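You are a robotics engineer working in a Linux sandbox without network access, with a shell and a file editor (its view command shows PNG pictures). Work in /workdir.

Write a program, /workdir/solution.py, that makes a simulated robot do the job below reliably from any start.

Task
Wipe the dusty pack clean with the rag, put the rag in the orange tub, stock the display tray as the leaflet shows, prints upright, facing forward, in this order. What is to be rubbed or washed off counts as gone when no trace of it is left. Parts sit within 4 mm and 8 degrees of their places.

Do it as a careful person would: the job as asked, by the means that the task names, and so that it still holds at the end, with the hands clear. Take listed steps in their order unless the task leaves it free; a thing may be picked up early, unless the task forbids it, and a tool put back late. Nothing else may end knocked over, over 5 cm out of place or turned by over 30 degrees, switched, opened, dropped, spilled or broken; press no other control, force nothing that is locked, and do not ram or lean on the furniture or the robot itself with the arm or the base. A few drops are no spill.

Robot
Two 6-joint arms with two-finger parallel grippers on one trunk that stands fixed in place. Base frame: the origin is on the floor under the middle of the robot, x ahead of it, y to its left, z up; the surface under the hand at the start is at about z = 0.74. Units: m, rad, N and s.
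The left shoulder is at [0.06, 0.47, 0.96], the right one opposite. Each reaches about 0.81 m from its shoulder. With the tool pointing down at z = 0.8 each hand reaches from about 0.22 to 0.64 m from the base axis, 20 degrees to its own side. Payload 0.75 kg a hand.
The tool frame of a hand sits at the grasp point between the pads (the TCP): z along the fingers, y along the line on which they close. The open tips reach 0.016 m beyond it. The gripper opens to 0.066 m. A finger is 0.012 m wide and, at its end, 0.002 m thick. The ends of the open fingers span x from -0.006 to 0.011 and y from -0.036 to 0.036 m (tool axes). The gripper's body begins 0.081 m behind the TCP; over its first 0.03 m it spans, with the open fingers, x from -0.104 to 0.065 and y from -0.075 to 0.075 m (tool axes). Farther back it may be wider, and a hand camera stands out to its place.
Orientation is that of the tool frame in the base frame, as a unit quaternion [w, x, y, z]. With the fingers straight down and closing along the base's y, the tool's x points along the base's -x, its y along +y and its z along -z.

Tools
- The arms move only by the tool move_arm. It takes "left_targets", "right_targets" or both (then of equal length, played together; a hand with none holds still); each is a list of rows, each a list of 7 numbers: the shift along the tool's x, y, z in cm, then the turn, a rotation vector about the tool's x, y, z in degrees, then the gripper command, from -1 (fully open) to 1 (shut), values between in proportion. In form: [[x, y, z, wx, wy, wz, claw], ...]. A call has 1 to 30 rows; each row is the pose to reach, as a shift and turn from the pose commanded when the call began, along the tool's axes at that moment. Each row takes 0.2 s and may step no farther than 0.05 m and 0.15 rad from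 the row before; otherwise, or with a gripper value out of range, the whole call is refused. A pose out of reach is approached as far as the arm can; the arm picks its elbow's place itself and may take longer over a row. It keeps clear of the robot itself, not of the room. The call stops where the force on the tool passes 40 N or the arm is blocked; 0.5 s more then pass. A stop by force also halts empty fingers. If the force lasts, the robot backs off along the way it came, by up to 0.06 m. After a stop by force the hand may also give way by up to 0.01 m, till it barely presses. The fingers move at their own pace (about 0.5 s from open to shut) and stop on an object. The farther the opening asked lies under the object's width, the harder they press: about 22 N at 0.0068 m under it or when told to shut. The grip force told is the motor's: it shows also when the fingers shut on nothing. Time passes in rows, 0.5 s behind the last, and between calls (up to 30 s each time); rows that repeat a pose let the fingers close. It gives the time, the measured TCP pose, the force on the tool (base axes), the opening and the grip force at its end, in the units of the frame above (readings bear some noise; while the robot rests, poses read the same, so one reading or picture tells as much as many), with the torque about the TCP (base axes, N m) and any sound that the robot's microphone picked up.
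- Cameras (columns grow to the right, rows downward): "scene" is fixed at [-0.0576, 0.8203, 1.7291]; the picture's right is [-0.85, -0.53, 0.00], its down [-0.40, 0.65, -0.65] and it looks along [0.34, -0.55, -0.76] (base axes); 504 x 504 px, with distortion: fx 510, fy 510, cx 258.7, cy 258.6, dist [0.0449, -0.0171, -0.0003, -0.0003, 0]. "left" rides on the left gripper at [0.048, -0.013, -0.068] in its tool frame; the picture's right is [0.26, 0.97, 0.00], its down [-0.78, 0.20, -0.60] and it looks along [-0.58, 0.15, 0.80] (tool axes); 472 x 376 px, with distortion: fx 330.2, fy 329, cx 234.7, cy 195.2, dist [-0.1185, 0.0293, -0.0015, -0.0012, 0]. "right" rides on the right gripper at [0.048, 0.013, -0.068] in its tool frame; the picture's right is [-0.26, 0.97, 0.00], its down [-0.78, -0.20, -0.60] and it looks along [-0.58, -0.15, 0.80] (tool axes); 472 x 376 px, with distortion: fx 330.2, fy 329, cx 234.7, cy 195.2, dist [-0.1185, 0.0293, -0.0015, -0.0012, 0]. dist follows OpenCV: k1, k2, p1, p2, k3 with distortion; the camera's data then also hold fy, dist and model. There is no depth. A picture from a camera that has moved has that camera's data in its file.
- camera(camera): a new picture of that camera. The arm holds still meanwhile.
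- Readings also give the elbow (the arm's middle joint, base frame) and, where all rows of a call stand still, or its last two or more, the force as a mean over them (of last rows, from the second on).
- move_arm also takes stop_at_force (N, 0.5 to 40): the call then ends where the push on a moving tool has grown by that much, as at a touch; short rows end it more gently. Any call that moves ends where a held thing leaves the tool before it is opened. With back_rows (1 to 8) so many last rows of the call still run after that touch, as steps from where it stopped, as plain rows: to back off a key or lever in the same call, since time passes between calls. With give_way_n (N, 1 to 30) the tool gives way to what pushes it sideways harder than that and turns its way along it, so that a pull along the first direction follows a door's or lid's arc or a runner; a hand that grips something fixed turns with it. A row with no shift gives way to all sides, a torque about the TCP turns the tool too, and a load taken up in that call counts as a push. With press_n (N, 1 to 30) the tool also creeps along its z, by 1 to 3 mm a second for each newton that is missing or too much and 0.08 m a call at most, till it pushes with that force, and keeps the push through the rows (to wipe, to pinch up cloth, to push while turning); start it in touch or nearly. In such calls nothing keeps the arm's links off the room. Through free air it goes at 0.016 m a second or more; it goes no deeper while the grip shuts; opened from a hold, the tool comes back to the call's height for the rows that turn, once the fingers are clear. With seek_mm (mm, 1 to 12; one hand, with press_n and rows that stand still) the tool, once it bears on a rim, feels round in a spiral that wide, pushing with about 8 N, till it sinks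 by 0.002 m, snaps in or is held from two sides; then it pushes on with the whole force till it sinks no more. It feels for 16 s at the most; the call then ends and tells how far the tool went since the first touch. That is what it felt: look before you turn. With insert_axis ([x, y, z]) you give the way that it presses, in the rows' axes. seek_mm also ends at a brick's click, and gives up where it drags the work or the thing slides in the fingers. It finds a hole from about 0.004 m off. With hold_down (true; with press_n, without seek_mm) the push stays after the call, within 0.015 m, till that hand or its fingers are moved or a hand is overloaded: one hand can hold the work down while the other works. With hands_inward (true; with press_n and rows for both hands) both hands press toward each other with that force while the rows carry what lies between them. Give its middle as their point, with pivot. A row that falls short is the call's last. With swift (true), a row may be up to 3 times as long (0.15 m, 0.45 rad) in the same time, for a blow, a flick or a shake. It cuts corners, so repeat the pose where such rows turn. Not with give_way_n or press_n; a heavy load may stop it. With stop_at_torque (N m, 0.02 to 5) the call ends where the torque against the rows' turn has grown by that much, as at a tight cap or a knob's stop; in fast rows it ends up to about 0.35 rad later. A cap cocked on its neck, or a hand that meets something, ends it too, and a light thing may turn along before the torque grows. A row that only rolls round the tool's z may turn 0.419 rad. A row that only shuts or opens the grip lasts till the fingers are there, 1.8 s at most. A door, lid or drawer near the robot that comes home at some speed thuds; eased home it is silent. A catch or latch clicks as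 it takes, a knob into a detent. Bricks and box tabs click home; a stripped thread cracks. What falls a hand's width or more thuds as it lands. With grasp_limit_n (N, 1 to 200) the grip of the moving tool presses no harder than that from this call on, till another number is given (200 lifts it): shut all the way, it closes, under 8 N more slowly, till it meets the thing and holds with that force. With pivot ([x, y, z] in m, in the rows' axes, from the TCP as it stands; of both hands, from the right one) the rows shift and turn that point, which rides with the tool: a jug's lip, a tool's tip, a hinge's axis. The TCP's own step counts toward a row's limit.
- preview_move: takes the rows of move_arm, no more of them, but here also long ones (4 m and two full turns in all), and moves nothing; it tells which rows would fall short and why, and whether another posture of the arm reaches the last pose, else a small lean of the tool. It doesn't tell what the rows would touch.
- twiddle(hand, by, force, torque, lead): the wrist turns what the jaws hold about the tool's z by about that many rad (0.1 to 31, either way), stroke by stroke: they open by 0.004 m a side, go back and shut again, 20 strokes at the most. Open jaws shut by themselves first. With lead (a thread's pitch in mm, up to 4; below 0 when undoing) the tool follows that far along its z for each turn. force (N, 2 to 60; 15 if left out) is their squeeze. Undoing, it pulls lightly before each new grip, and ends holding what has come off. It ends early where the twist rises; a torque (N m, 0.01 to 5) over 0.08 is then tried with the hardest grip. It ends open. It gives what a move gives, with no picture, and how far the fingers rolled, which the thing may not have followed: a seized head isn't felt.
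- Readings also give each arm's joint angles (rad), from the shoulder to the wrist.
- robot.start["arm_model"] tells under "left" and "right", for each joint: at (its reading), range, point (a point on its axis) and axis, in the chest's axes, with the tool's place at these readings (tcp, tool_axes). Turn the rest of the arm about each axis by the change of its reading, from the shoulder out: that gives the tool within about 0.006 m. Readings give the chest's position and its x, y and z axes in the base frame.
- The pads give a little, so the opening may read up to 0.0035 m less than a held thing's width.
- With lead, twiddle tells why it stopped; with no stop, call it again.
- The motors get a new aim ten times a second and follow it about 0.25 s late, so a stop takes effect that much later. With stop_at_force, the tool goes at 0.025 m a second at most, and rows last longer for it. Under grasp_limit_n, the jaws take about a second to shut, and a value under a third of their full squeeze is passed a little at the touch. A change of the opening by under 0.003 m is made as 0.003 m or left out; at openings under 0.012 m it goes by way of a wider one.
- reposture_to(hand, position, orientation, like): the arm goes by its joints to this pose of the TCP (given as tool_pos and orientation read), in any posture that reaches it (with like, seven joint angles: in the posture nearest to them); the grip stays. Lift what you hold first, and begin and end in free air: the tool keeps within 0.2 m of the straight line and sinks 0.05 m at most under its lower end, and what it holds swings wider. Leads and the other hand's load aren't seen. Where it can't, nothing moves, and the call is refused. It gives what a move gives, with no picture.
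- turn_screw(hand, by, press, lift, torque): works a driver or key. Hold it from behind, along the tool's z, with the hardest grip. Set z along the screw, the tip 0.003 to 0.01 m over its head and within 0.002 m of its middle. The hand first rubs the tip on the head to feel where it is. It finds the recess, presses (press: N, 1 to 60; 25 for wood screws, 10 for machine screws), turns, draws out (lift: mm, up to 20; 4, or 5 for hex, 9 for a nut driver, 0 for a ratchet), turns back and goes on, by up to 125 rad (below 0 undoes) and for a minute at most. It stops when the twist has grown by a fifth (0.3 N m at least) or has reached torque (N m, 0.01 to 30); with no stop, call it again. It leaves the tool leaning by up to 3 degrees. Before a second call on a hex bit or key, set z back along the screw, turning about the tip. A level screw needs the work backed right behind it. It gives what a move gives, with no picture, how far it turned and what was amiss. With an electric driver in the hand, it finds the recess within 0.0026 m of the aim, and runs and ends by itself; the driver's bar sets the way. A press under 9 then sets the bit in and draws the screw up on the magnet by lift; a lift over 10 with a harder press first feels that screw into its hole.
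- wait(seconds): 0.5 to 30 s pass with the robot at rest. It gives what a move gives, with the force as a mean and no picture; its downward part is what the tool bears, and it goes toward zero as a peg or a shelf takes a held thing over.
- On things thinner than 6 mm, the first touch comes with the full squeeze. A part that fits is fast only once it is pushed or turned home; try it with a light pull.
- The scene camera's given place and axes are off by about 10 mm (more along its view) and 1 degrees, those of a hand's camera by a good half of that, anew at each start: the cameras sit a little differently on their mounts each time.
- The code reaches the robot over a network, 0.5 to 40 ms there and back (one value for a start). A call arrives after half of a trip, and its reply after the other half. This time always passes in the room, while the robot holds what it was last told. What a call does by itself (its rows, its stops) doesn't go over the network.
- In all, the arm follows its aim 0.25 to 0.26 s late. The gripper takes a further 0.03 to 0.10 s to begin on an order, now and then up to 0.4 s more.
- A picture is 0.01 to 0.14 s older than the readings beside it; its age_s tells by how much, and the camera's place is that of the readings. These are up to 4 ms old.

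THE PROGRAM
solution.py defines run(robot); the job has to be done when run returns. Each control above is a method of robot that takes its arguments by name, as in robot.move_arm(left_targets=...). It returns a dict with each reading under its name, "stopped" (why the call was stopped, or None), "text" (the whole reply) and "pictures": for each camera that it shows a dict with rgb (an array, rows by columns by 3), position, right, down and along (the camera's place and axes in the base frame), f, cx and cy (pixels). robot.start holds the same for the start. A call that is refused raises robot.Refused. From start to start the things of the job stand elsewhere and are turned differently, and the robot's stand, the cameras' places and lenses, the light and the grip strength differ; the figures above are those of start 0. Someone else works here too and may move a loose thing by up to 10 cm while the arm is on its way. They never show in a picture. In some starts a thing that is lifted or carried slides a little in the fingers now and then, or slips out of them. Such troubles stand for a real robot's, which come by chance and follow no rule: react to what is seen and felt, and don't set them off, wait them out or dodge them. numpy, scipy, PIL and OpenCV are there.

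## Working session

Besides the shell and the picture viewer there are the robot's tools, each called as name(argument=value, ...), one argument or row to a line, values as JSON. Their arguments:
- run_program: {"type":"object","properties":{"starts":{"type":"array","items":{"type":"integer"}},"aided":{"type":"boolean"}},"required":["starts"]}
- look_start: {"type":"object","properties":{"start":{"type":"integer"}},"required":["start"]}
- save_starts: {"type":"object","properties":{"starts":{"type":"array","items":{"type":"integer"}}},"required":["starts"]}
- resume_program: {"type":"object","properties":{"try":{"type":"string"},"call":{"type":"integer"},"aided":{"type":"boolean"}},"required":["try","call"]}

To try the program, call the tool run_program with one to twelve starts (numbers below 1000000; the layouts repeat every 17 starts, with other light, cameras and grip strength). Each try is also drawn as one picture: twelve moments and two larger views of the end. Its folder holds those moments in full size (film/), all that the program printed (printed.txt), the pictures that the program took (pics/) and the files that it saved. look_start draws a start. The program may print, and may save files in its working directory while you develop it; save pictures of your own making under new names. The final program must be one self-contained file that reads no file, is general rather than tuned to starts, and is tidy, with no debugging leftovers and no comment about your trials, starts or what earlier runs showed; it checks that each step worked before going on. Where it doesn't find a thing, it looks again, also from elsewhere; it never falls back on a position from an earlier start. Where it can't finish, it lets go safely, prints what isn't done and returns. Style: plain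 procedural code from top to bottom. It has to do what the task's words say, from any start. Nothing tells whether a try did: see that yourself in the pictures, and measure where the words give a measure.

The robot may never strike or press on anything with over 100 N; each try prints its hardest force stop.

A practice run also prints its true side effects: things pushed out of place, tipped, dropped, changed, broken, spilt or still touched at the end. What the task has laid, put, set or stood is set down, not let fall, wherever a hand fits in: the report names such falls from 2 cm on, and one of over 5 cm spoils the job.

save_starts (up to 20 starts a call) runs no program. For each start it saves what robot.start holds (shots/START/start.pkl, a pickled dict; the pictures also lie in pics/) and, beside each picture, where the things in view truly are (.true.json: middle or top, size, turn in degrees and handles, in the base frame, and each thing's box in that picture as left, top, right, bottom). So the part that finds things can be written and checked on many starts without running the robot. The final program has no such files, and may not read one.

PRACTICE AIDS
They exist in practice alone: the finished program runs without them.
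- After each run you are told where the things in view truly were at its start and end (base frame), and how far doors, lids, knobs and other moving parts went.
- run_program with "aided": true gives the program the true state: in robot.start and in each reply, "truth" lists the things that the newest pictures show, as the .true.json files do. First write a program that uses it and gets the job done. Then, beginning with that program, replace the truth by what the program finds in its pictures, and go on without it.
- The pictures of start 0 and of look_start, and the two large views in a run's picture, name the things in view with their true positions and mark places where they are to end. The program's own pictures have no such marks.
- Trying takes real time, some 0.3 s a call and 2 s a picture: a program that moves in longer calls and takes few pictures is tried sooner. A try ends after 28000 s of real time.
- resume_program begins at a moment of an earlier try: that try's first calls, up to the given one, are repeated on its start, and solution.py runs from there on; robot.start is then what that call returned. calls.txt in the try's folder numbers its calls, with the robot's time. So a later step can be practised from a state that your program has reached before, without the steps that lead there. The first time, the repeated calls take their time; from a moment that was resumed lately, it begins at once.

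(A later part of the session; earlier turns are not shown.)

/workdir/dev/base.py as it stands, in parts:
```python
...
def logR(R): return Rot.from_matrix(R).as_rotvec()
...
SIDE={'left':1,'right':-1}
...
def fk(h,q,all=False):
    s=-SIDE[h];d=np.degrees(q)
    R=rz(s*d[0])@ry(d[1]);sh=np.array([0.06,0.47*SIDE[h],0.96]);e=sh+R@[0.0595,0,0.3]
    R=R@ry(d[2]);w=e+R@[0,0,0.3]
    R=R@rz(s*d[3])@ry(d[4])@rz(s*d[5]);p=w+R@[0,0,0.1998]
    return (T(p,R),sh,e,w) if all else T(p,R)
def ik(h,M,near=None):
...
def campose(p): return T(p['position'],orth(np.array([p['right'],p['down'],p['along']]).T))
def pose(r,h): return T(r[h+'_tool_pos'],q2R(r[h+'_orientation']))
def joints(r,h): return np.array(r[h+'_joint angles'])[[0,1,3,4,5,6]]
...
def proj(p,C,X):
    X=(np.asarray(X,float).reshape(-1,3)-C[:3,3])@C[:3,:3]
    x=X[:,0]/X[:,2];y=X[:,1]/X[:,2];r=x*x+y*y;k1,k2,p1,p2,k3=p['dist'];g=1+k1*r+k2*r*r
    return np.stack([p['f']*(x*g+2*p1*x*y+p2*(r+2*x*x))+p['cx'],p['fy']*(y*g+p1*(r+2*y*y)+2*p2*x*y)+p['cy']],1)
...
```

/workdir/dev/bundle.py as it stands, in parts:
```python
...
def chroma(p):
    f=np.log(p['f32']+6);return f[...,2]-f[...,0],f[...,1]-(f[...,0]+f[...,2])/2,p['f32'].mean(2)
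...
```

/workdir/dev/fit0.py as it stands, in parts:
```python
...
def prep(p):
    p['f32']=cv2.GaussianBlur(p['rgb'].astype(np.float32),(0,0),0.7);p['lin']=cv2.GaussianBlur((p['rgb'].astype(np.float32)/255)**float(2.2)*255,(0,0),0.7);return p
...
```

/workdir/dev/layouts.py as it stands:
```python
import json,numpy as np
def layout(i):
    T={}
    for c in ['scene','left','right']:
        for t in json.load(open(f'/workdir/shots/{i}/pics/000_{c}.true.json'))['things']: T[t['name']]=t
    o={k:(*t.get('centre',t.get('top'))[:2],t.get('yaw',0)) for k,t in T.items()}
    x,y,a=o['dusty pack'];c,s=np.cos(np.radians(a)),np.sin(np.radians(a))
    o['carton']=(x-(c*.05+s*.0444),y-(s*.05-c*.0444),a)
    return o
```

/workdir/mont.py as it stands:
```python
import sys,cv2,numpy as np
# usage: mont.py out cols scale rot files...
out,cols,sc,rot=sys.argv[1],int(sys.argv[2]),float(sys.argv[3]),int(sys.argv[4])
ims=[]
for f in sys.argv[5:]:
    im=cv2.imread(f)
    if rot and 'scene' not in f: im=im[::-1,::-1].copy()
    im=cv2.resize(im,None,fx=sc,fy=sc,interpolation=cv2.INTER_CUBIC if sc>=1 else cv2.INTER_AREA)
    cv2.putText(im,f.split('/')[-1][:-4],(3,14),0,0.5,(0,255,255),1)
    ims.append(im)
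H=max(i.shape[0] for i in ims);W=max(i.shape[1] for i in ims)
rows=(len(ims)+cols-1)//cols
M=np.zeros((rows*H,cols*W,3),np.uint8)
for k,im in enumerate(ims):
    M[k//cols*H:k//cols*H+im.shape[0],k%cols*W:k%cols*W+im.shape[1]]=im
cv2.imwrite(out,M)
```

View /workdir/tmp/b.png

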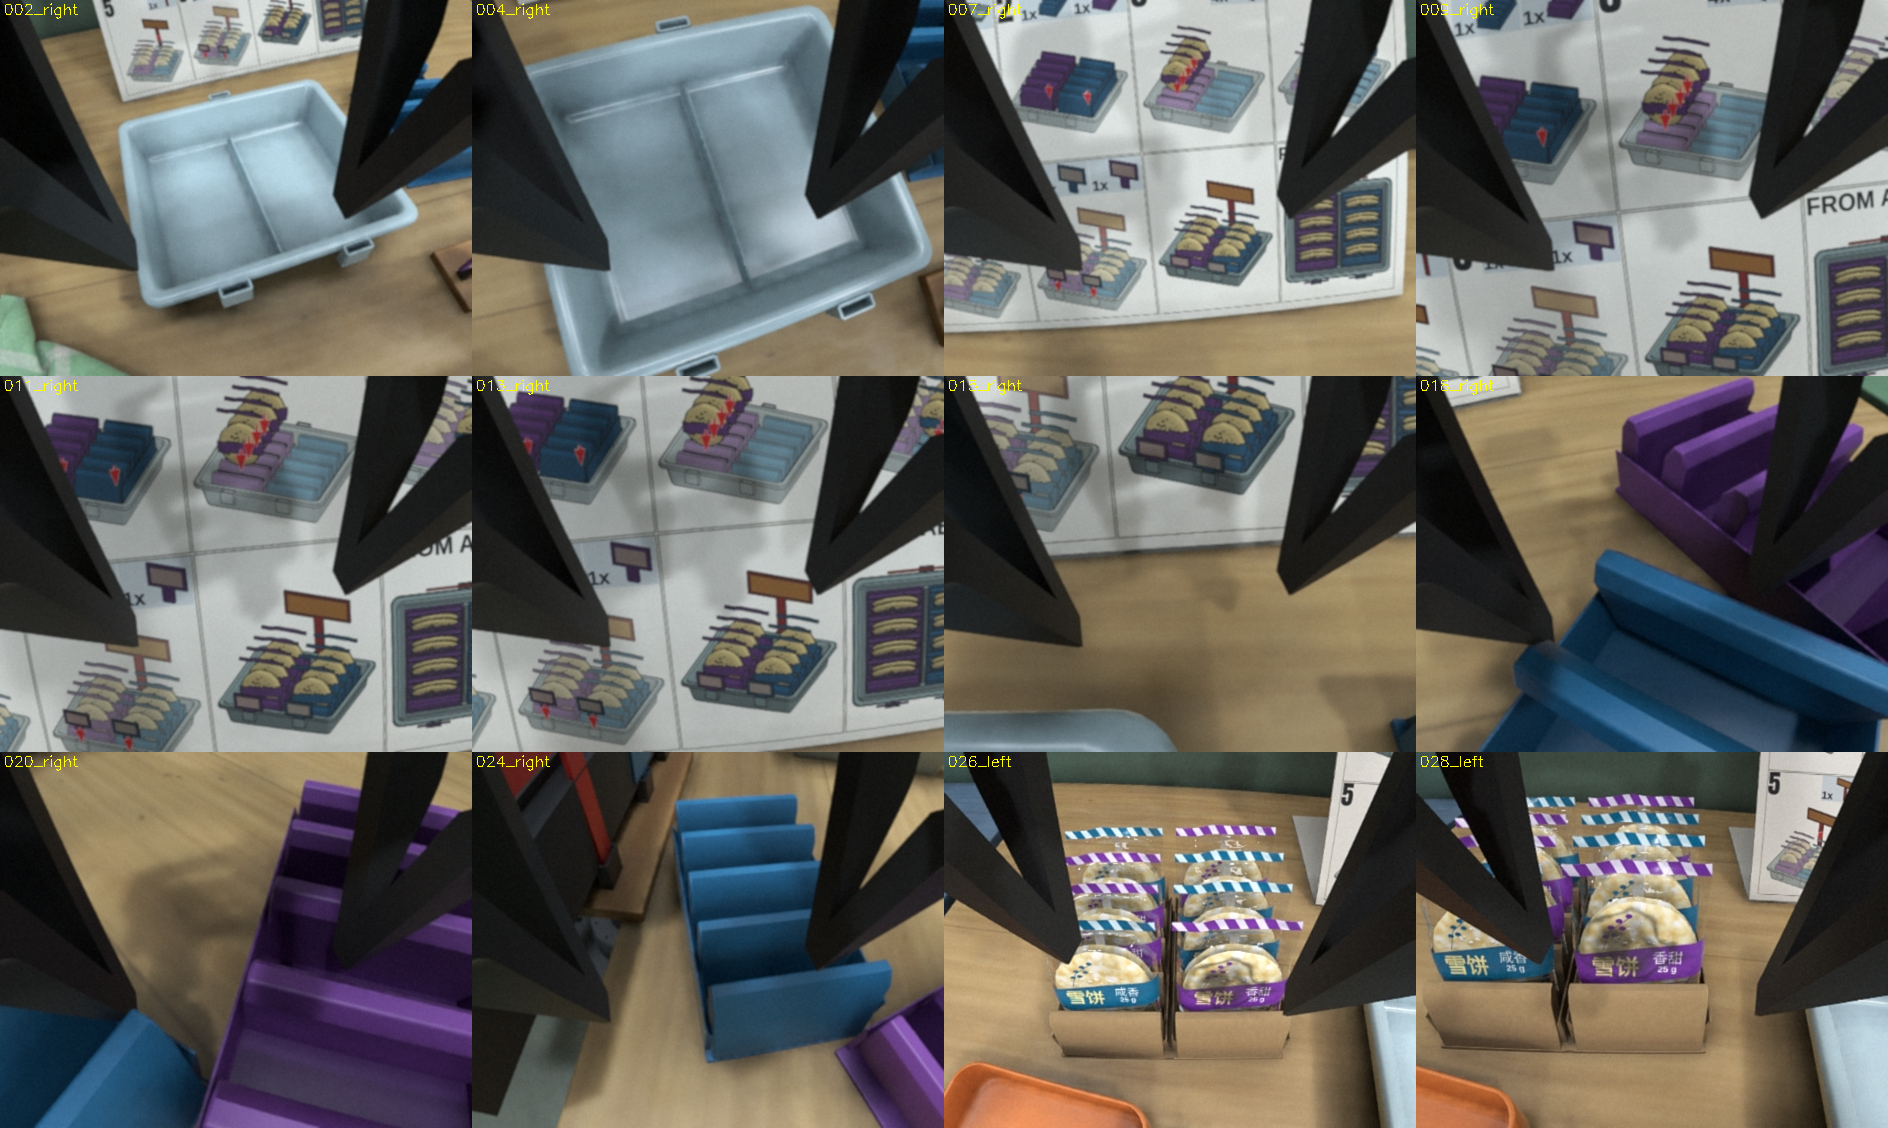

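View /workdir/tmp/a.png

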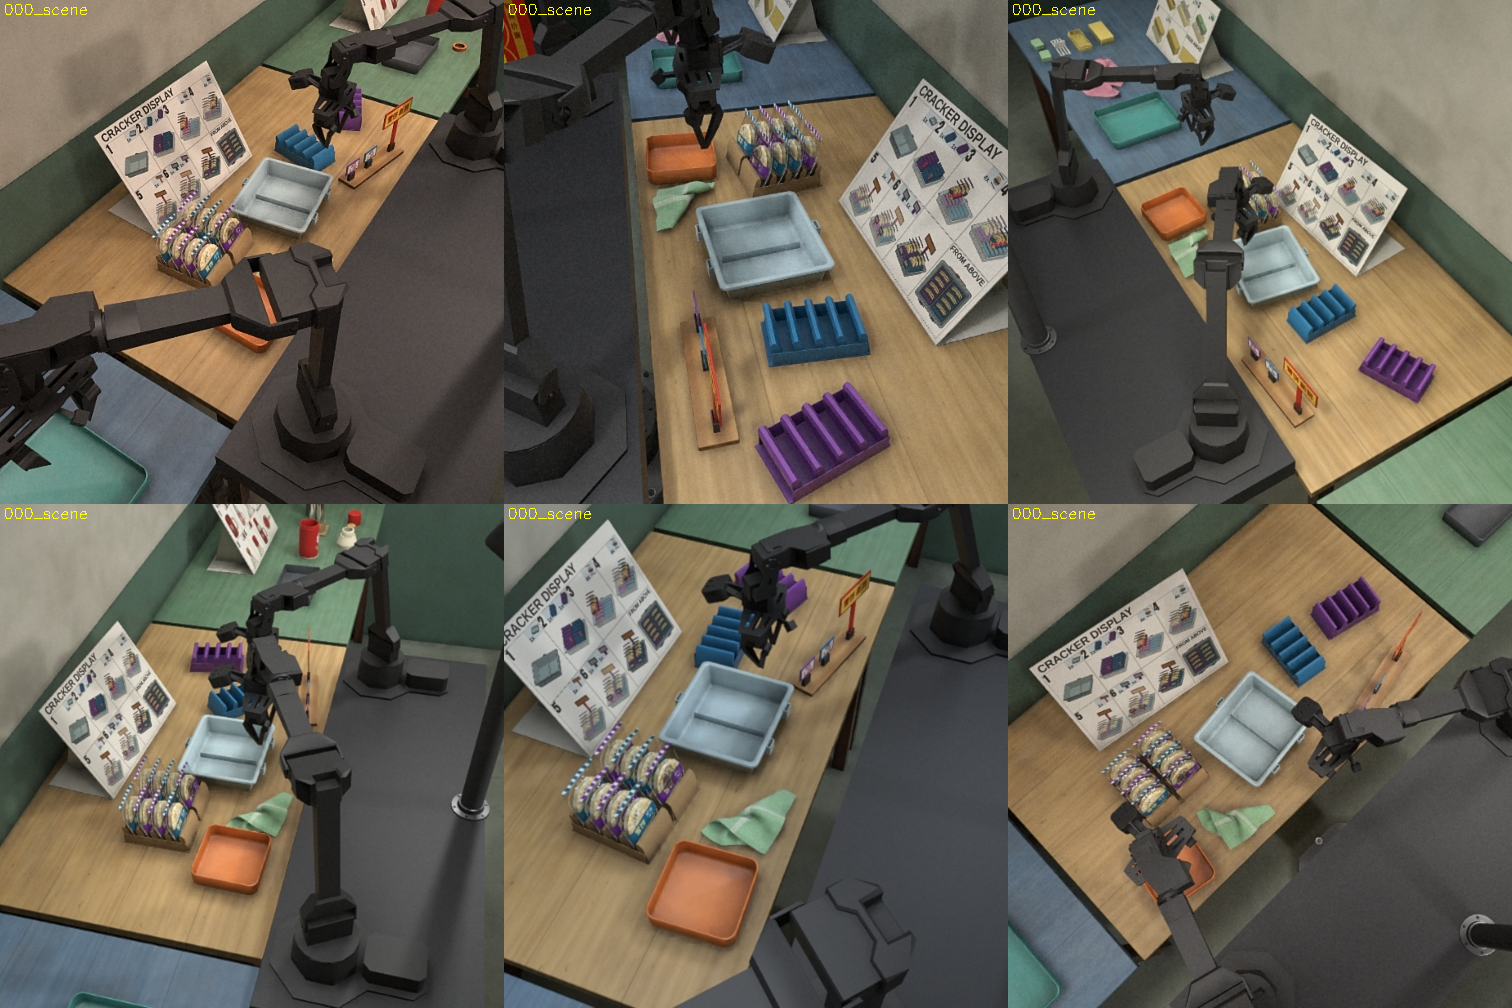

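```bash
cd /workdir; cat tmp/t4.py; cat tmp/t6.py; cat dev/e2.py
```

```text
import sys;sys.path.insert(0,'/workdir/dev')
from bundle import *
from scipy.optimize import least_squares
D=[(0,)+d for d in pickle.load(open('tmp/trayposes.pkl','rb')) if d[0]!=17]+[(1,)+d for d in pickle.load(open('tmp/rackposes.pkl','rb')) if d[0]!=38]
h='right'
def tau(q):
    def U(q):
        M,s,e,w=fk(h,q,True);return 9.81*(0.8*(s+e)[2]/2+0.9*(e+w)[2]/2+0.75*(w+0.07*M[:3,2]-0.01*M[:3,0])[2])
    return np.array([-(U(q+d)-U(q-d))/2e-4 for d in np.eye(6)*1e-4])
for d in D:
    q=joints(d[4],h);M=pose(d[4],h);F=fk(h,q)
print('fk vs read',(F[:3,3]-M[:3,3])*1000,np.degrees(logR(F[:3,:3]@M[:3,:3].T)))
Q=[ik(h,pose(d[4],h),joints(d[4],h)) for d in D];TA=[tau(q) for q in Q]
for mode in ('off','off+sag','off+sag+play','off+gain','base'):
  def res(x,show=False):
    out=[]
    for d,q,ta in zip(D,Q,TA):
        qq=q+x[:6]
        if 'sag' in mode: qq=qq+x[18:24]*ta
        if 'gain' in mode: qq=qq+x[18:24]*q
        if 'play' in mode: qq=qq+x[24:30]*np.tanh(ta/0.03)
        C=fk(h,qq)@CAM[h]@dT(x[6:12])
        if mode=='base': C=dT(x[18:24])@C
        o=x[12+3*d[0]:15+3*d[0]];c=np.array([[.422,-.094,.74],[.466,-.318,.74]])[d[0]]
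        O=T(c+[o[0],o[1],0],expR([0,0,o[2]]))@T(-c)
        E=inv(O@d[2])@C;e=np.r_[E[:3,3],logR(E[:3,:3])]
        Cv=inv(d[3]+np.eye(6))*1.0+np.diag([1e-7]*3+[1e-6]*3)
        out.append(np.linalg.cholesky(inv(Cv)).T@e)
        if show:
            E=inv(O@d[2]@inv(CAM[h]))@C@inv(CAM[h]);print(d[1],np.round(E[:3,3]*1000,1),np.round(np.degrees(logR(E[:3,:3])),2))
    return np.concatenate(out+[x/np.array([.05]*6+[.005]*3+[.01]*3+[.0004,.0004,.005]*2+[.03]*12)])
  r=least_squares(res,np.zeros(30));x=r.x
  print(mode,round(r.cost,1),'off',np.round(np.degrees(x[:6]),2),'he',np.round(x[6:9]*1000,1),np.round(np.degrees(x[9:12]),2),'obj',np.round(x[12:18]*1000,1),np.round(np.degrees(x[18:]),2))
  if mode=='off+sag': res(x,True)
import sys;sys.path.insert(0,'/workdir/dev')
from bundle import *
groups=[]
P,_=loadpics('runs/005_start1/log.pkl')
for h in SIDE:
    g=[p for p in P if p['cam']==h and p['r'][h+'_opening']>0.02]
    for p in g: p['op']=p['r'][h+'_opening']
    groups.append(dict(h=h,pics=g,x=np.zeros(6)))
for i in range(17):
    s=pickle.load(open(f'shots/{i}/start.pkl','rb'))
    for h in SIDE:
        p=prep(s['pictures'][h]);p['op']=s[h+'_opening'];p['n']=i;groups.append(dict(h=h,pics=[p],x=np.zeros(6)))
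        E=inv(pose(s,h))@campose(p)
        if i<2: print(h,E[:3,3],E[:3,:3].T.ravel())
def finger(q,op):
    parts=[]
    for s in(-1,1):
        parts.append([(x,s*(op/2+y),q['zt']) for x in(q['x0'],q['x1']) for y in(q['y0'],q['t'])]+[(x,s*(op/2+y),-0.03) for x,y in((q['xa'],q['yi']),(q['xb'],q['yi']),(q['xb'],q['tb']),(q['xa'],q['tb']))])
    return parts
par=dict(zt=.016,x0=-.002,x1=.0085,t=.0015,xa=-.01,xb=.02,tb=.017,yi=.002,y0=0.)
for g in groups:
    for p in g['pics']:
        l=p['f32'].max(2);p['mem']=ramp(l,95,45);p['block']=np.zeros(l.shape,np.float32)
for span in [40,40,30,30,20,20,14,10,10,6,6,5,5,4,4,3,3,3,3,3]:
    names=[k for k in par if k not in('zt',)] if span<=20 else []
    N=6*len(groups)+len(names);H=np.zeros((N,N));G=np.zeros(N);rs=[]
    for a,g in enumerate(groups):
        C=CAM[g['h']]@dT(g['x'])
        for p in g['pics']:
            S=solid(finger(par,p['op']),0.002);i,u,n,w=match(p,C,S,p['mem'],p['block'],span)
            k=S['P'][i,2]>-0.024;i,u,n,w=i[k],u[k],n[k],w[k]
            X=S['P'][i];u0=proj(p,C,X);r=((u0-u)*n).sum(1);J=np.zeros((len(i),N))
            for k in range(6):
                e=np.zeros(6);e[k]=1e-5;J[:,6*a+k]=((proj(p,C@dT(e),X)-u0)*n).sum(1)/1e-5
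            for k,nm in enumerate(names):
                q=dict(par);q[nm]+=1e-5;J[:,6*len(groups)+k]=((proj(p,C,pts(S,[np.array(v) for v in finger(q,p['op'])])[i])-u0)*n).sum(1)/1e-5
            w=w/(1+(r/max(0.5,span/4))**2)*min(1,(3/span)**2);H+=J.T@(J*w[:,None]);G+=J.T@(w*r);rs.append(r);p['C']=C;p['S']=S;p['stat']=(len(r),np.median(abs(r)))
        W=1/np.array([.004]*3+[.007]*3)**2;H[6*a:6*a+6,6*a:6*a+6]+=np.diag(W);G[6*a:6*a+6]+=W*g['x']
    x=-np.linalg.solve(H+np.eye(N)*1e3,G)
    for a,g in enumerate(groups): g['x']=g['x']+x[6*a:6*a+6]
    for k,nm in enumerate(names): par[nm]+=x[6*len(groups)+k]
print(np.median(abs(np.concatenate(rs))),{k:round(v*1000,2) for k,v in par.items()})
for g in groups[:12]: print(g['h'],np.round(g['x'][:3]*1000,1),np.round(np.degrees(g['x'][3:]),2),np.round(g['pics'][0]['stat'],2))
X=np.array([g['x'] for g in groups]);print(X.mean(0),X.std(0))
ims=[]
for p in [groups[0]['pics'][1],groups[1]['pics'][0],groups[1]['pics'][3],groups[7]['pics'][0]]:
    im=big(p,2);im=(255*(im/255)**.6).astype(np.uint8);draw(im,p,p['C'],p['S'],2);ims.append(im[::-1,::-1][:600])
cv2.imwrite('tmp/a.png',np.vstack([np.hstack(ims[:2]),np.hstack(ims[2:])]))
def run(robot):
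    x=Ex(robot)
    try:
        for h,M in (('right',T([0.42,-0.12,0.90],rz(90)@DOWN)),('left',T([0.5,0.3,0.95],rz(-90)@ry(-20)@DOWN)),('right',T([0.3,-0.3,0.93],rz(90)@DOWN))):
            t0=x.r['t']
            r=x.call('reposture_to',hand=h,position=[float(v) for v in M[:3,3]],orientation=R2q(M[:3,:3]),like=[float(v) for v in np.insert(ik(h,M),2,0)])
            x.cmd[h]=M;q0=ik(h,M)
            print(r['text'] if t0==0 else '',r['t']-t0,(ik(h,pose(r,h))-q0)*1000)
            def goq(q,hold=0):
                X=inv(x.cmd[h])@fk(h,q);x.cmd[h]=fk(h,q)
                r=x.call('move_arm',**{h+'_targets':[[float(v) for v in (*(X[:3,3]*100),*np.degrees(logR(X[:3,:3])),-1)]]*(1+hold)})
                print(np.round((q-q0)*1000),np.round((ik(h,pose(r,h))-q0)*1000,1),r[h+'_force'],r['t'])
            for a in (30,20,10,5,0,-5,-10,-15,-20,-30,-20,-10,-5,0,5,10,15,20):
                goq(q0+a*0.001*np.array([1,1,-1,1,1,1]))
            for k in range(2):
                r=x.call('wait',seconds=2);print('wait',np.round((ik(h,pose(r,h))-q0)*1000,1))
            t0=r['t']
            r=x.call('reposture_to',hand=h,position=[float(v) for v in M[:3,3]],orientation=R2q(M[:3,:3]),like=[float(v) for v in np.insert(ik(h,M),2,0)])
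            x.cmd[h]=M;print('repost',r['t']-t0,(ik(h,pose(r,h))-q0)*1000)
        x.go('right',T([0.40,-0.09,0.83],rz(15)@ry(20)@DOWN))
        for g in (-1,-.6,-.2,.2,.5,.8,1):
            x.go('right',x.cmd['right'],g,hold=4);x.pic('right')
        x.go('left',T([0.30,0.27,0.83],rz(-15)@ry(20)@DOWN))
        for g in (-1,-.2,.5,1):
            x.go('left',x.cmd['left'],g,hold=4);x.pic('left')
    finally: x.save()
```

```bash
cd /workdir/dev; cat > ../tmp/u1.py <<'E'
import sys;sys.path.insert(0,'/workdir/dev')
from base import *
def grav(h,q):
    M,sh,e,w=fk(h,q,True);a=-SIDE[h]*q[0];u=np.array([np.cos(a),np.sin(a),0])
    c=w+0.1*M[:3,2]
    return np.array([(e-sh)@u,(w-e)@u,(c-w)@u])
for run in ['004_start1','005_start1']:
  L=pickle.load(open(f'../runs/{run}/log.pkl','rb'))
  for h in SIDE:
    prev=joints(L[0][2],h);D=[];pc=None
    for e in L[1:]:
        if e[0]=='move_arm' and h+'_targets' in e[1] and not e[2]['stopped']:
            q=joints(e[2],h);qc=ik(h,e[3][h],q)
            if qc is None: continue
            D.append((q,qc,q-prev,grav(h,q)));prev=q
    if len(D)<8: continue
    q,qc,dq,G=[np.array(x) for x in zip(*D)]
    for j in range(6):
        k=abs(dq[:,j])>0.003;s=np.sign(dq[k,j]);y=(q-qc)[k,j]*1000;g=G[k]
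        tau={1:g@[1.3,1,0.7],2:g@[0,1,.7]}.get(j,g[:,2]*0.7)
        A=np.c_[np.ones(k.sum()),tau,s,s*abs(tau)] if j in(1,2) else np.c_[np.ones(k.sum()),s,tau] 
        if k.sum()<6: continue
        c=np.linalg.lstsq(A,y,rcond=None)[0];print(run,h,j,k.sum(),c.round(1),'res',(y-A@c).std().round(1),'raw',y.std().round(1))
E
python ../tmp/u1.py
```

```text
004_start1 left 0 10 [ -0.8  -2.3 -71. ] res 1.2 raw 2.4
004_start1 left 1 10 [-49.1 124.  -48.4  80.1] res 7.8 raw 13.7
004_start1 left 2 10 [ -42.9  100.4  152.4 -530.7] res 11.7 raw 12.5
004_start1 left 3 8 [  0.9  -3.  113.5] res 4.0 raw 5.0
004_start1 left 4 10 [  22.6   -2.2 -197.8] res 5.2 raw 5.5
004_start1 left 5 10 [ -3.3  -6.5 137.4] res 6.2 raw 9.4
004_start1 right 0 44 [ -0.9  -5.2 -12.7] res 3.1 raw 6.0
004_start1 right 1 44 [ -5.4  32.9  -1.3 -14.3] res 5.6 raw 9.0
004_start1 right 2 43 [  32.8 -152.2  -15.7   43.8] res 6.2 raw 7.9
004_start1 right 3 40 [  3.7  -1.7 159. ] res 4.1 raw 5.1
004_start1 right 4 44 [21.3 -1.  65.2] res 4.3 raw 4.6
004_start1 right 5 44 [ -7.2  -5.2 -22.3] res 6.3 raw 8.1
005_start1 left 0 16 [ 0.4 -3.1 89.7] res 1.8 raw 3.7
005_start1 left 1 12 [ -38.2  110.8   54.5 -132.9] res 1.4 raw 12.1
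005_start1 left 2 11 [-185.9  681.6  181.  -648.5] res 5.6 raw 9.2
005_start1 left 3 13 [-4.7 -1.3 37. ] res 1.4 raw 1.9
005_start1 left 4 17 [ -1.9  -2.6 -62.4] res 3.1 raw 4.1
005_start1 left 5 15 [-2.3 -3.3  2.2] res 3.7 raw 5.0
005_start1 right 0 28 [  0.3  -4.7 167.8] res 2.4 raw 5.4
005_start1 right 1 25 [ -2.6  44.1  -0.1 -20.8] res 4.1 raw 11.5
005_start1 right 2 27 [  8.2   2.7  19.5 -93.2] res 4.6 raw 7.6
005_start1 right 3 25 [-1.6 -2.7 -2.7] res 2.2 raw 3.4
005_start1 right 4 34 [ -0.3  -0.9 -11.3] res 3.2 raw 3.3
005_start1 right 5 26 [ -0.7  -2.4 169.2] res 2.2 raw 3.4
```

```bash
cd /workdir; ls runs/004_start1/pics | grep left.png; python mont.py tmp/b.png 3 1.4 1 $(ls runs/004_start1/pics/*_left.png | tail -9)
```

```text
000_left.png
106_left.png
109_left.png
111_left.png
113_left.png
116_left.png
118_left.png
120_left.png
123_left.png
125_left.png
```

View /workdir/tmp/b.png

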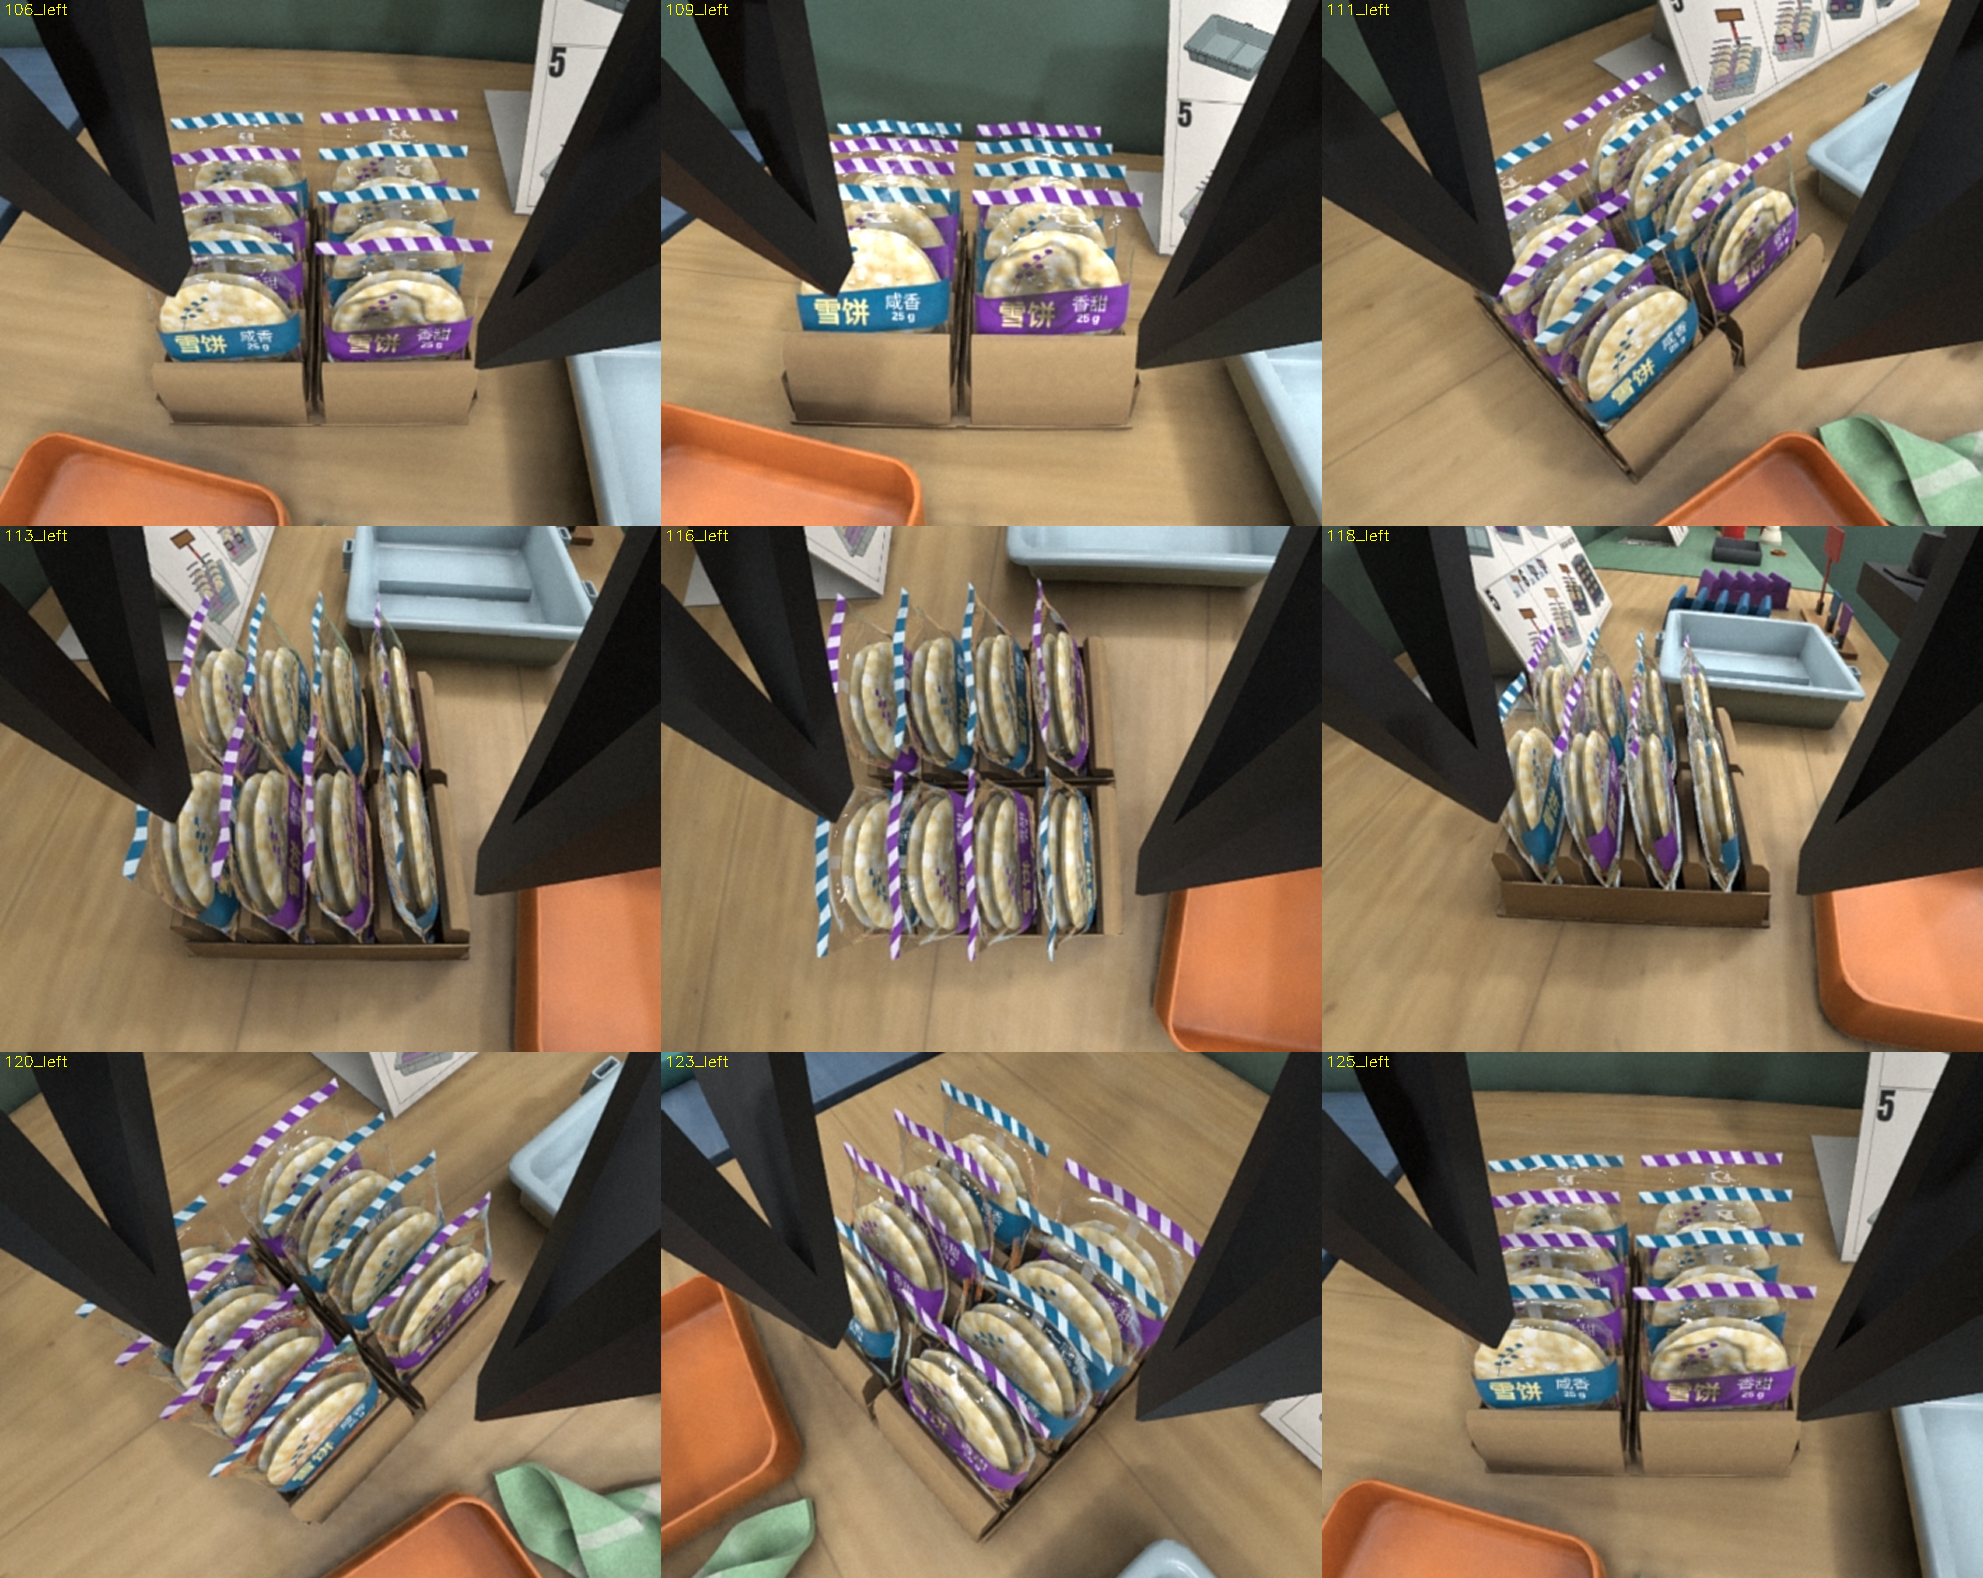

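```bash
cd /workdir; cat > tmp/u2.py <<'E'
import sys;sys.path.insert(0,'/workdir/dev')
from bundle import *
from layouts import *
import json
W=900;im=np.full((W,W,3),255,np.uint8)
cols={'display tray':(128,128,128),'purple rack':(200,0,200),'blue rack':(255,0,0),'tub':(0,128,255),'rag':(0,200,0),'wood':(0,80,120)}
P=lambda a,b:(int(W/2+a*200),int(W/2-b*300))
for k in range(-2,3):
    cv2.line(im,P(k,-2),P(k,2),(220,220,220));cv2.line(im,P(-3,k/2),P(3,k/2),(220,220,220))
for i in range(17):
    s=pickle.load(open(f'shots/{i}/start.pkl','rb'));p=prep(s['pictures']['scene']);C=campose(p);a,b,l=chroma(p)
    TT={t['name']:t for t in json.load(open(f'shots/{i}/pics/000_scene.true.json'))['things']}
    if 'orange tub' in TT: TT['tub']=TT['orange tub']
    if 'green rag' in TT: TT['rag']=TT['green rag']
    out=[]
    for n,c in cols.items():
        if n=='wood': X=np.array(TT['display tray']['centre'])+[-.17,-.05,-.03];r=0.015
        elif n in TT: X=np.array(TT[n].get('centre',TT[n].get('top')));r={'rag':.012,'display tray':.06}.get(n,.025)
        else: continue
        u=proj(p,C,X+np.random.uniform(-r,r,(200,3))*[1,1,0]);u=u[(u>0).all(1)&(u<503).all(1)].astype(int)
        if len(u)<10: continue
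        A,B,L=[z[u[:,1],u[:,0]] for z in(a,b,l)]
        for x,y in zip(A,B): cv2.circle(im,P(x,y),1,c,-1)
        out.append(f'{n[:4]} {np.median(A):.2f} {np.median(B):.2f} {np.median(L):.0f}')
    print(i,' | '.join(out))
cv2.imwrite('tmp/a.png',im)
E
python tmp/u2.py; python mont.py tmp/b.png 6 0.66 1 shots/{0,2,3,4,5,6,7,8,9,10,11,12}/pics/000_{left,right}.png
```

```text
0 disp -0.01 0.02 165 | purp -0.15 -0.07 33 | blue 0.84 0.16 73 | wood -0.63 0.05 126
1 disp 0.15 0.05 136 | purp 0.18 -0.49 63 | blue 0.94 0.18 61 | tub -1.01 -0.01 120 | rag -0.04 0.12 150 | wood -0.50 0.08 125
2 disp 0.09 0.06 159 | purp 0.14 -0.55 61 | blue 1.08 0.26 63 | tub -1.04 0.01 140 | rag -0.08 0.16 154 | wood -0.45 0.07 107
3 disp 0.12 0.05 178 | purp 0.16 -0.52 57 | blue 1.12 0.24 48 | tub -0.91 -0.01 158 | rag -0.03 0.21 150 | wood -0.02 0.01 62
4 disp 0.19 0.04 148 | purp 0.03 -0.00 24 | blue 1.14 0.22 64 | tub -0.79 -0.02 138 | rag 0.05 0.22 148 | wood -0.42 0.07 115
5 disp 0.08 0.04 169 | purp 0.14 -0.65 46 | blue 1.03 0.22 67 | tub -0.06 -0.00 72 | rag -0.09 0.16 136 | wood -0.52 0.05 108
6 disp 0.00 -0.01 87 | purp 0.13 -0.48 104 | blue 0.97 0.18 89 | tub -0.85 -0.04 148 | rag -0.09 0.07 70 | wood -0.57 0.03 119
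7 disp 0.14 0.05 181 | purp 0.21 -0.61 50 | blue 1.17 0.27 53 | tub -1.15 0.05 94 | rag -0.46 0.10 75 | wood -0.54 0.10 122
8 disp 0.19 0.04 192 | purp 0.18 -0.52 63 | blue 1.10 0.21 78 | tub -0.80 -0.02 161 | rag 0.00 0.04 25 | wood 0.04 0.01 77
9 disp 0.09 0.04 183 | purp 0.11 -0.54 51 | blue 1.01 0.20 51 | tub -0.84 -0.03 166 | rag -0.06 -0.01 54 | wood -0.05 -0.01 63
10 disp 0.12 0.04 169 | purp -0.02 -0.01 32 | blue 1.06 0.22 63 | rag -0.03 0.24 134 | wood -0.52 0.07 118
11 disp 0.12 0.03 48 | purp 0.26 -0.60 44 | blue 0.88 0.16 77 | tub -0.73 -0.02 148 | rag 0.04 0.15 142 | wood -0.38 0.08 122
12 disp 0.13 0.07 165 | purp 0.08 -0.33 43 | blue -0.01 0.03 71 | tub -0.99 0.02 147 | rag -0.01 0.24 152 | wood -0.00 0.02 34
13 disp 0.07 0.07 191 | purp 0.10 -0.41 41 | blue 0.98 0.24 71 | rag -0.08 0.21 175 | wood -0.54 0.10 124
14 disp 0.13 0.04 141 | purp 0.19 -0.63 50 | blue 0.98 0.19 69 | tub -1.12 0.03 104 | rag -0.02 0.01 44 | wood -0.52 0.07 90
15 disp 0.04 0.04 48 | purp 0.21 -0.51 59 | blue 1.11 0.23 70 | tub -0.77 -0.02 152 | rag 0.01 0.27 102 | wood 0.03 0.01 65
16 disp 0.08 0.04 156 | purp 0.14 -0.64 57 | blue 0.99 0.21 63 | tub -1.05 -0.00 89 | rag -0.08 0.18 143 | wood -0.57 0.07 107
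```

View /workdir/tmp/a.png

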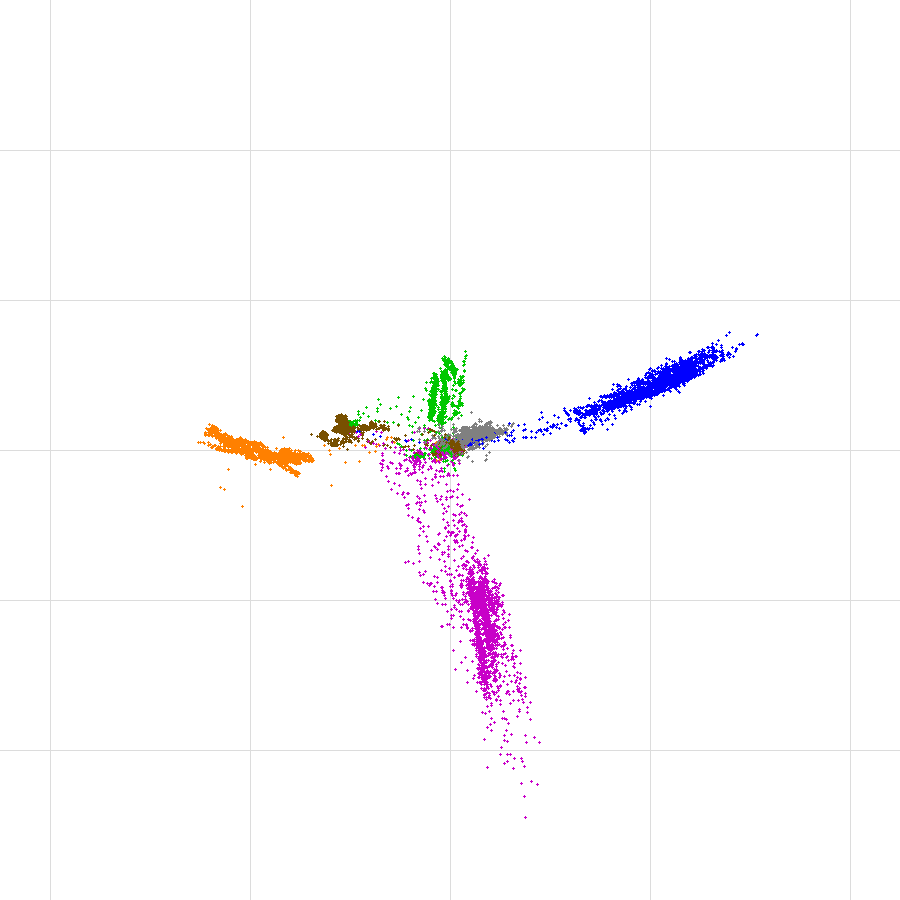

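View /workdir/tmp/b.png

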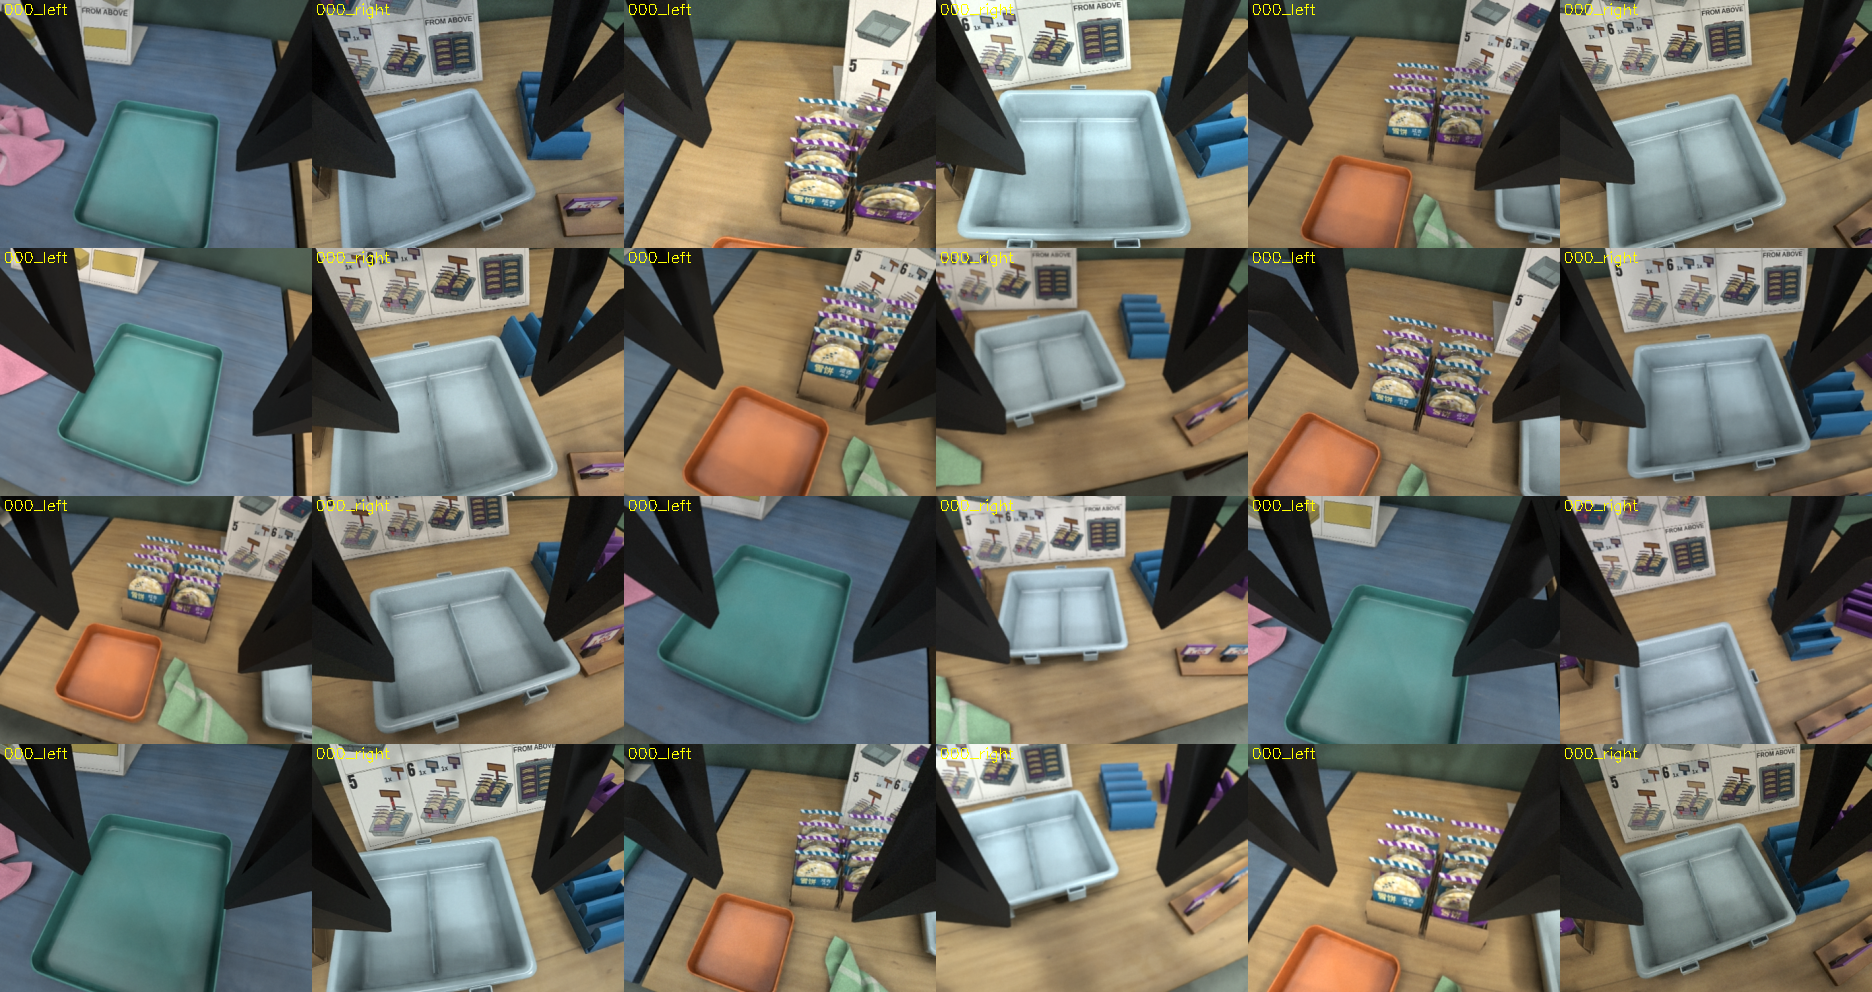

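```bash
cd /workdir; python - <<'E'
import pickle,sys
sys.path.insert(0,'dev')
from base import *
L=pickle.load(open('runs/005_start1/log.pkl','rb'))
r=L[3][2];print({k:v for k,v in r.items() if k not in('pictures','truth','text')});print(r['text'])
for e in L:
    if e[0]=='camera': 
        p=e[2]['pictures'][e[1]['camera']];print({k:v for k,v in p.items() if k!='rgb'});print([k for k in e[2]]);break
E=[]
for e in L[1:60]:
    r=e[2]
    if 'right_tool_pos' in r:
        F=fk('right',joints(r,'right'));M=pose(r,'right');E.append(np.r_[(F[:3,3]-M[:3,3])*1000,1000*logR(F[:3,:3]@M[:3,:3].T),(ik('right',M)-joints(r,'right'))*1000])
print(np.mean(E,0),np.std(E,0))
E
```

```text
{'stopped': None, 't': 3.4, 'left_tool_pos': [0.3113, 0.1687, 1.0977], 'left_orientation': [-0.007, 0.002, 1.0, 0.008], 'left_force': [0.2, -0.6, -0.1], 'left_ft_torque': [0.05, -0.02, -0.03], 'left_opening': 0.066, 'left_grip_force': 0.1, 'left_joint angles': [0.876, 0.14, 0.0, 1.269, 0.002, 1.754, 0.871], 'left_elbow': [0.124, 0.3931, 1.2489], 'right_tool_pos': [0.4058, -0.1088, 0.8848], 'right_orientation': [-0.022, -0.704, 0.709, 0.011], 'right_force': [0.6, 0.3, -0.4], 'right_ft_torque': [0.02, 0.02, -0.03], 'right_opening': 0.066, 'right_grip_force': 0.0, 'right_joint angles': [0.798, 0.614, 0.0, 1.251, 0.023, 1.321, -0.771], 'right_elbow': [0.2151, -0.311, 1.1709], "right joints allow a turn about the tool's z of": [3.84, -2.269], 'chest position': [-0.0001, 0.0001, 0.9599], 'chest axes': [[1.0, 0.0, 0.0], [0.0, 1.0, 0.0], [0.0, 0.0, 1.0]]}
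t: 3.4
left_tool_pos: [0.3113, 0.1687, 1.0977]
left_orientation: [-0.007, 0.002, 1.0, 0.008]
left_force: [0.2, -0.6, -0.1]
left_ft_torque: [0.05, -0.02, -0.03]
left_opening: 0.066
left_grip_force: 0.1
left_joint angles: [0.876, 0.14, 0.0, 1.269, 0.002, 1.754, 0.871]
left_elbow: [0.124, 0.3931, 1.2489]
right_tool_pos: [0.4058, -0.1088, 0.8848]
right_orientation: [-0.022, -0.704, 0.709, 0.011]
right_force: [0.6, 0.3, -0.4]
right_ft_torque: [0.02, 0.02, -0.03]
right_opening: 0.066
right_grip_force: 0.0
right_joint angles: [0.798, 0.614, 0.0, 1.251, 0.023, 1.321, -0.771]
right_elbow: [0.2151, -0.311, 1.1709]
right joints allow a turn about the tool's z of: [3.84, -2.269]
chest position: [-0.0001, 0.0001, 0.9599]
chest axes: [[1.0, 0.0, 0.0], [0.0, 1.0, 0.0], [0.0, 0.0, 1.0]]
{'position': array([ 0.3764, -0.0884,  0.9021]), 'right': array([-0.0201,  0.9941, -0.1065]), 'down': array([0.9589, 0.0493, 0.2793]), 'along': array([ 0.2829, -0.0965, -0.9543]), 'f': 330.2, 'cx': 234.7, 'cy': 195.2, 'fy': 329.0, 'dist': array([-0.1185,  0.0293, -0.0015, -0.0012,  0.    ]), 'model': 'radial', 'age_s': 0.028}
['stopped', 'text', 'taken', 'pictures']
[-0.0445 -0.1168 -0.0615 -0.7528  0.2971  1.0119 -0.0672 -0.1907  0.1033  0.3922 -0.6401  0.8116] [0.2138 0.2928 0.3654 1.212  1.0794 1.2748 0.711  0.8931 1.2459 1.0548 1.1846 1.1811]
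```

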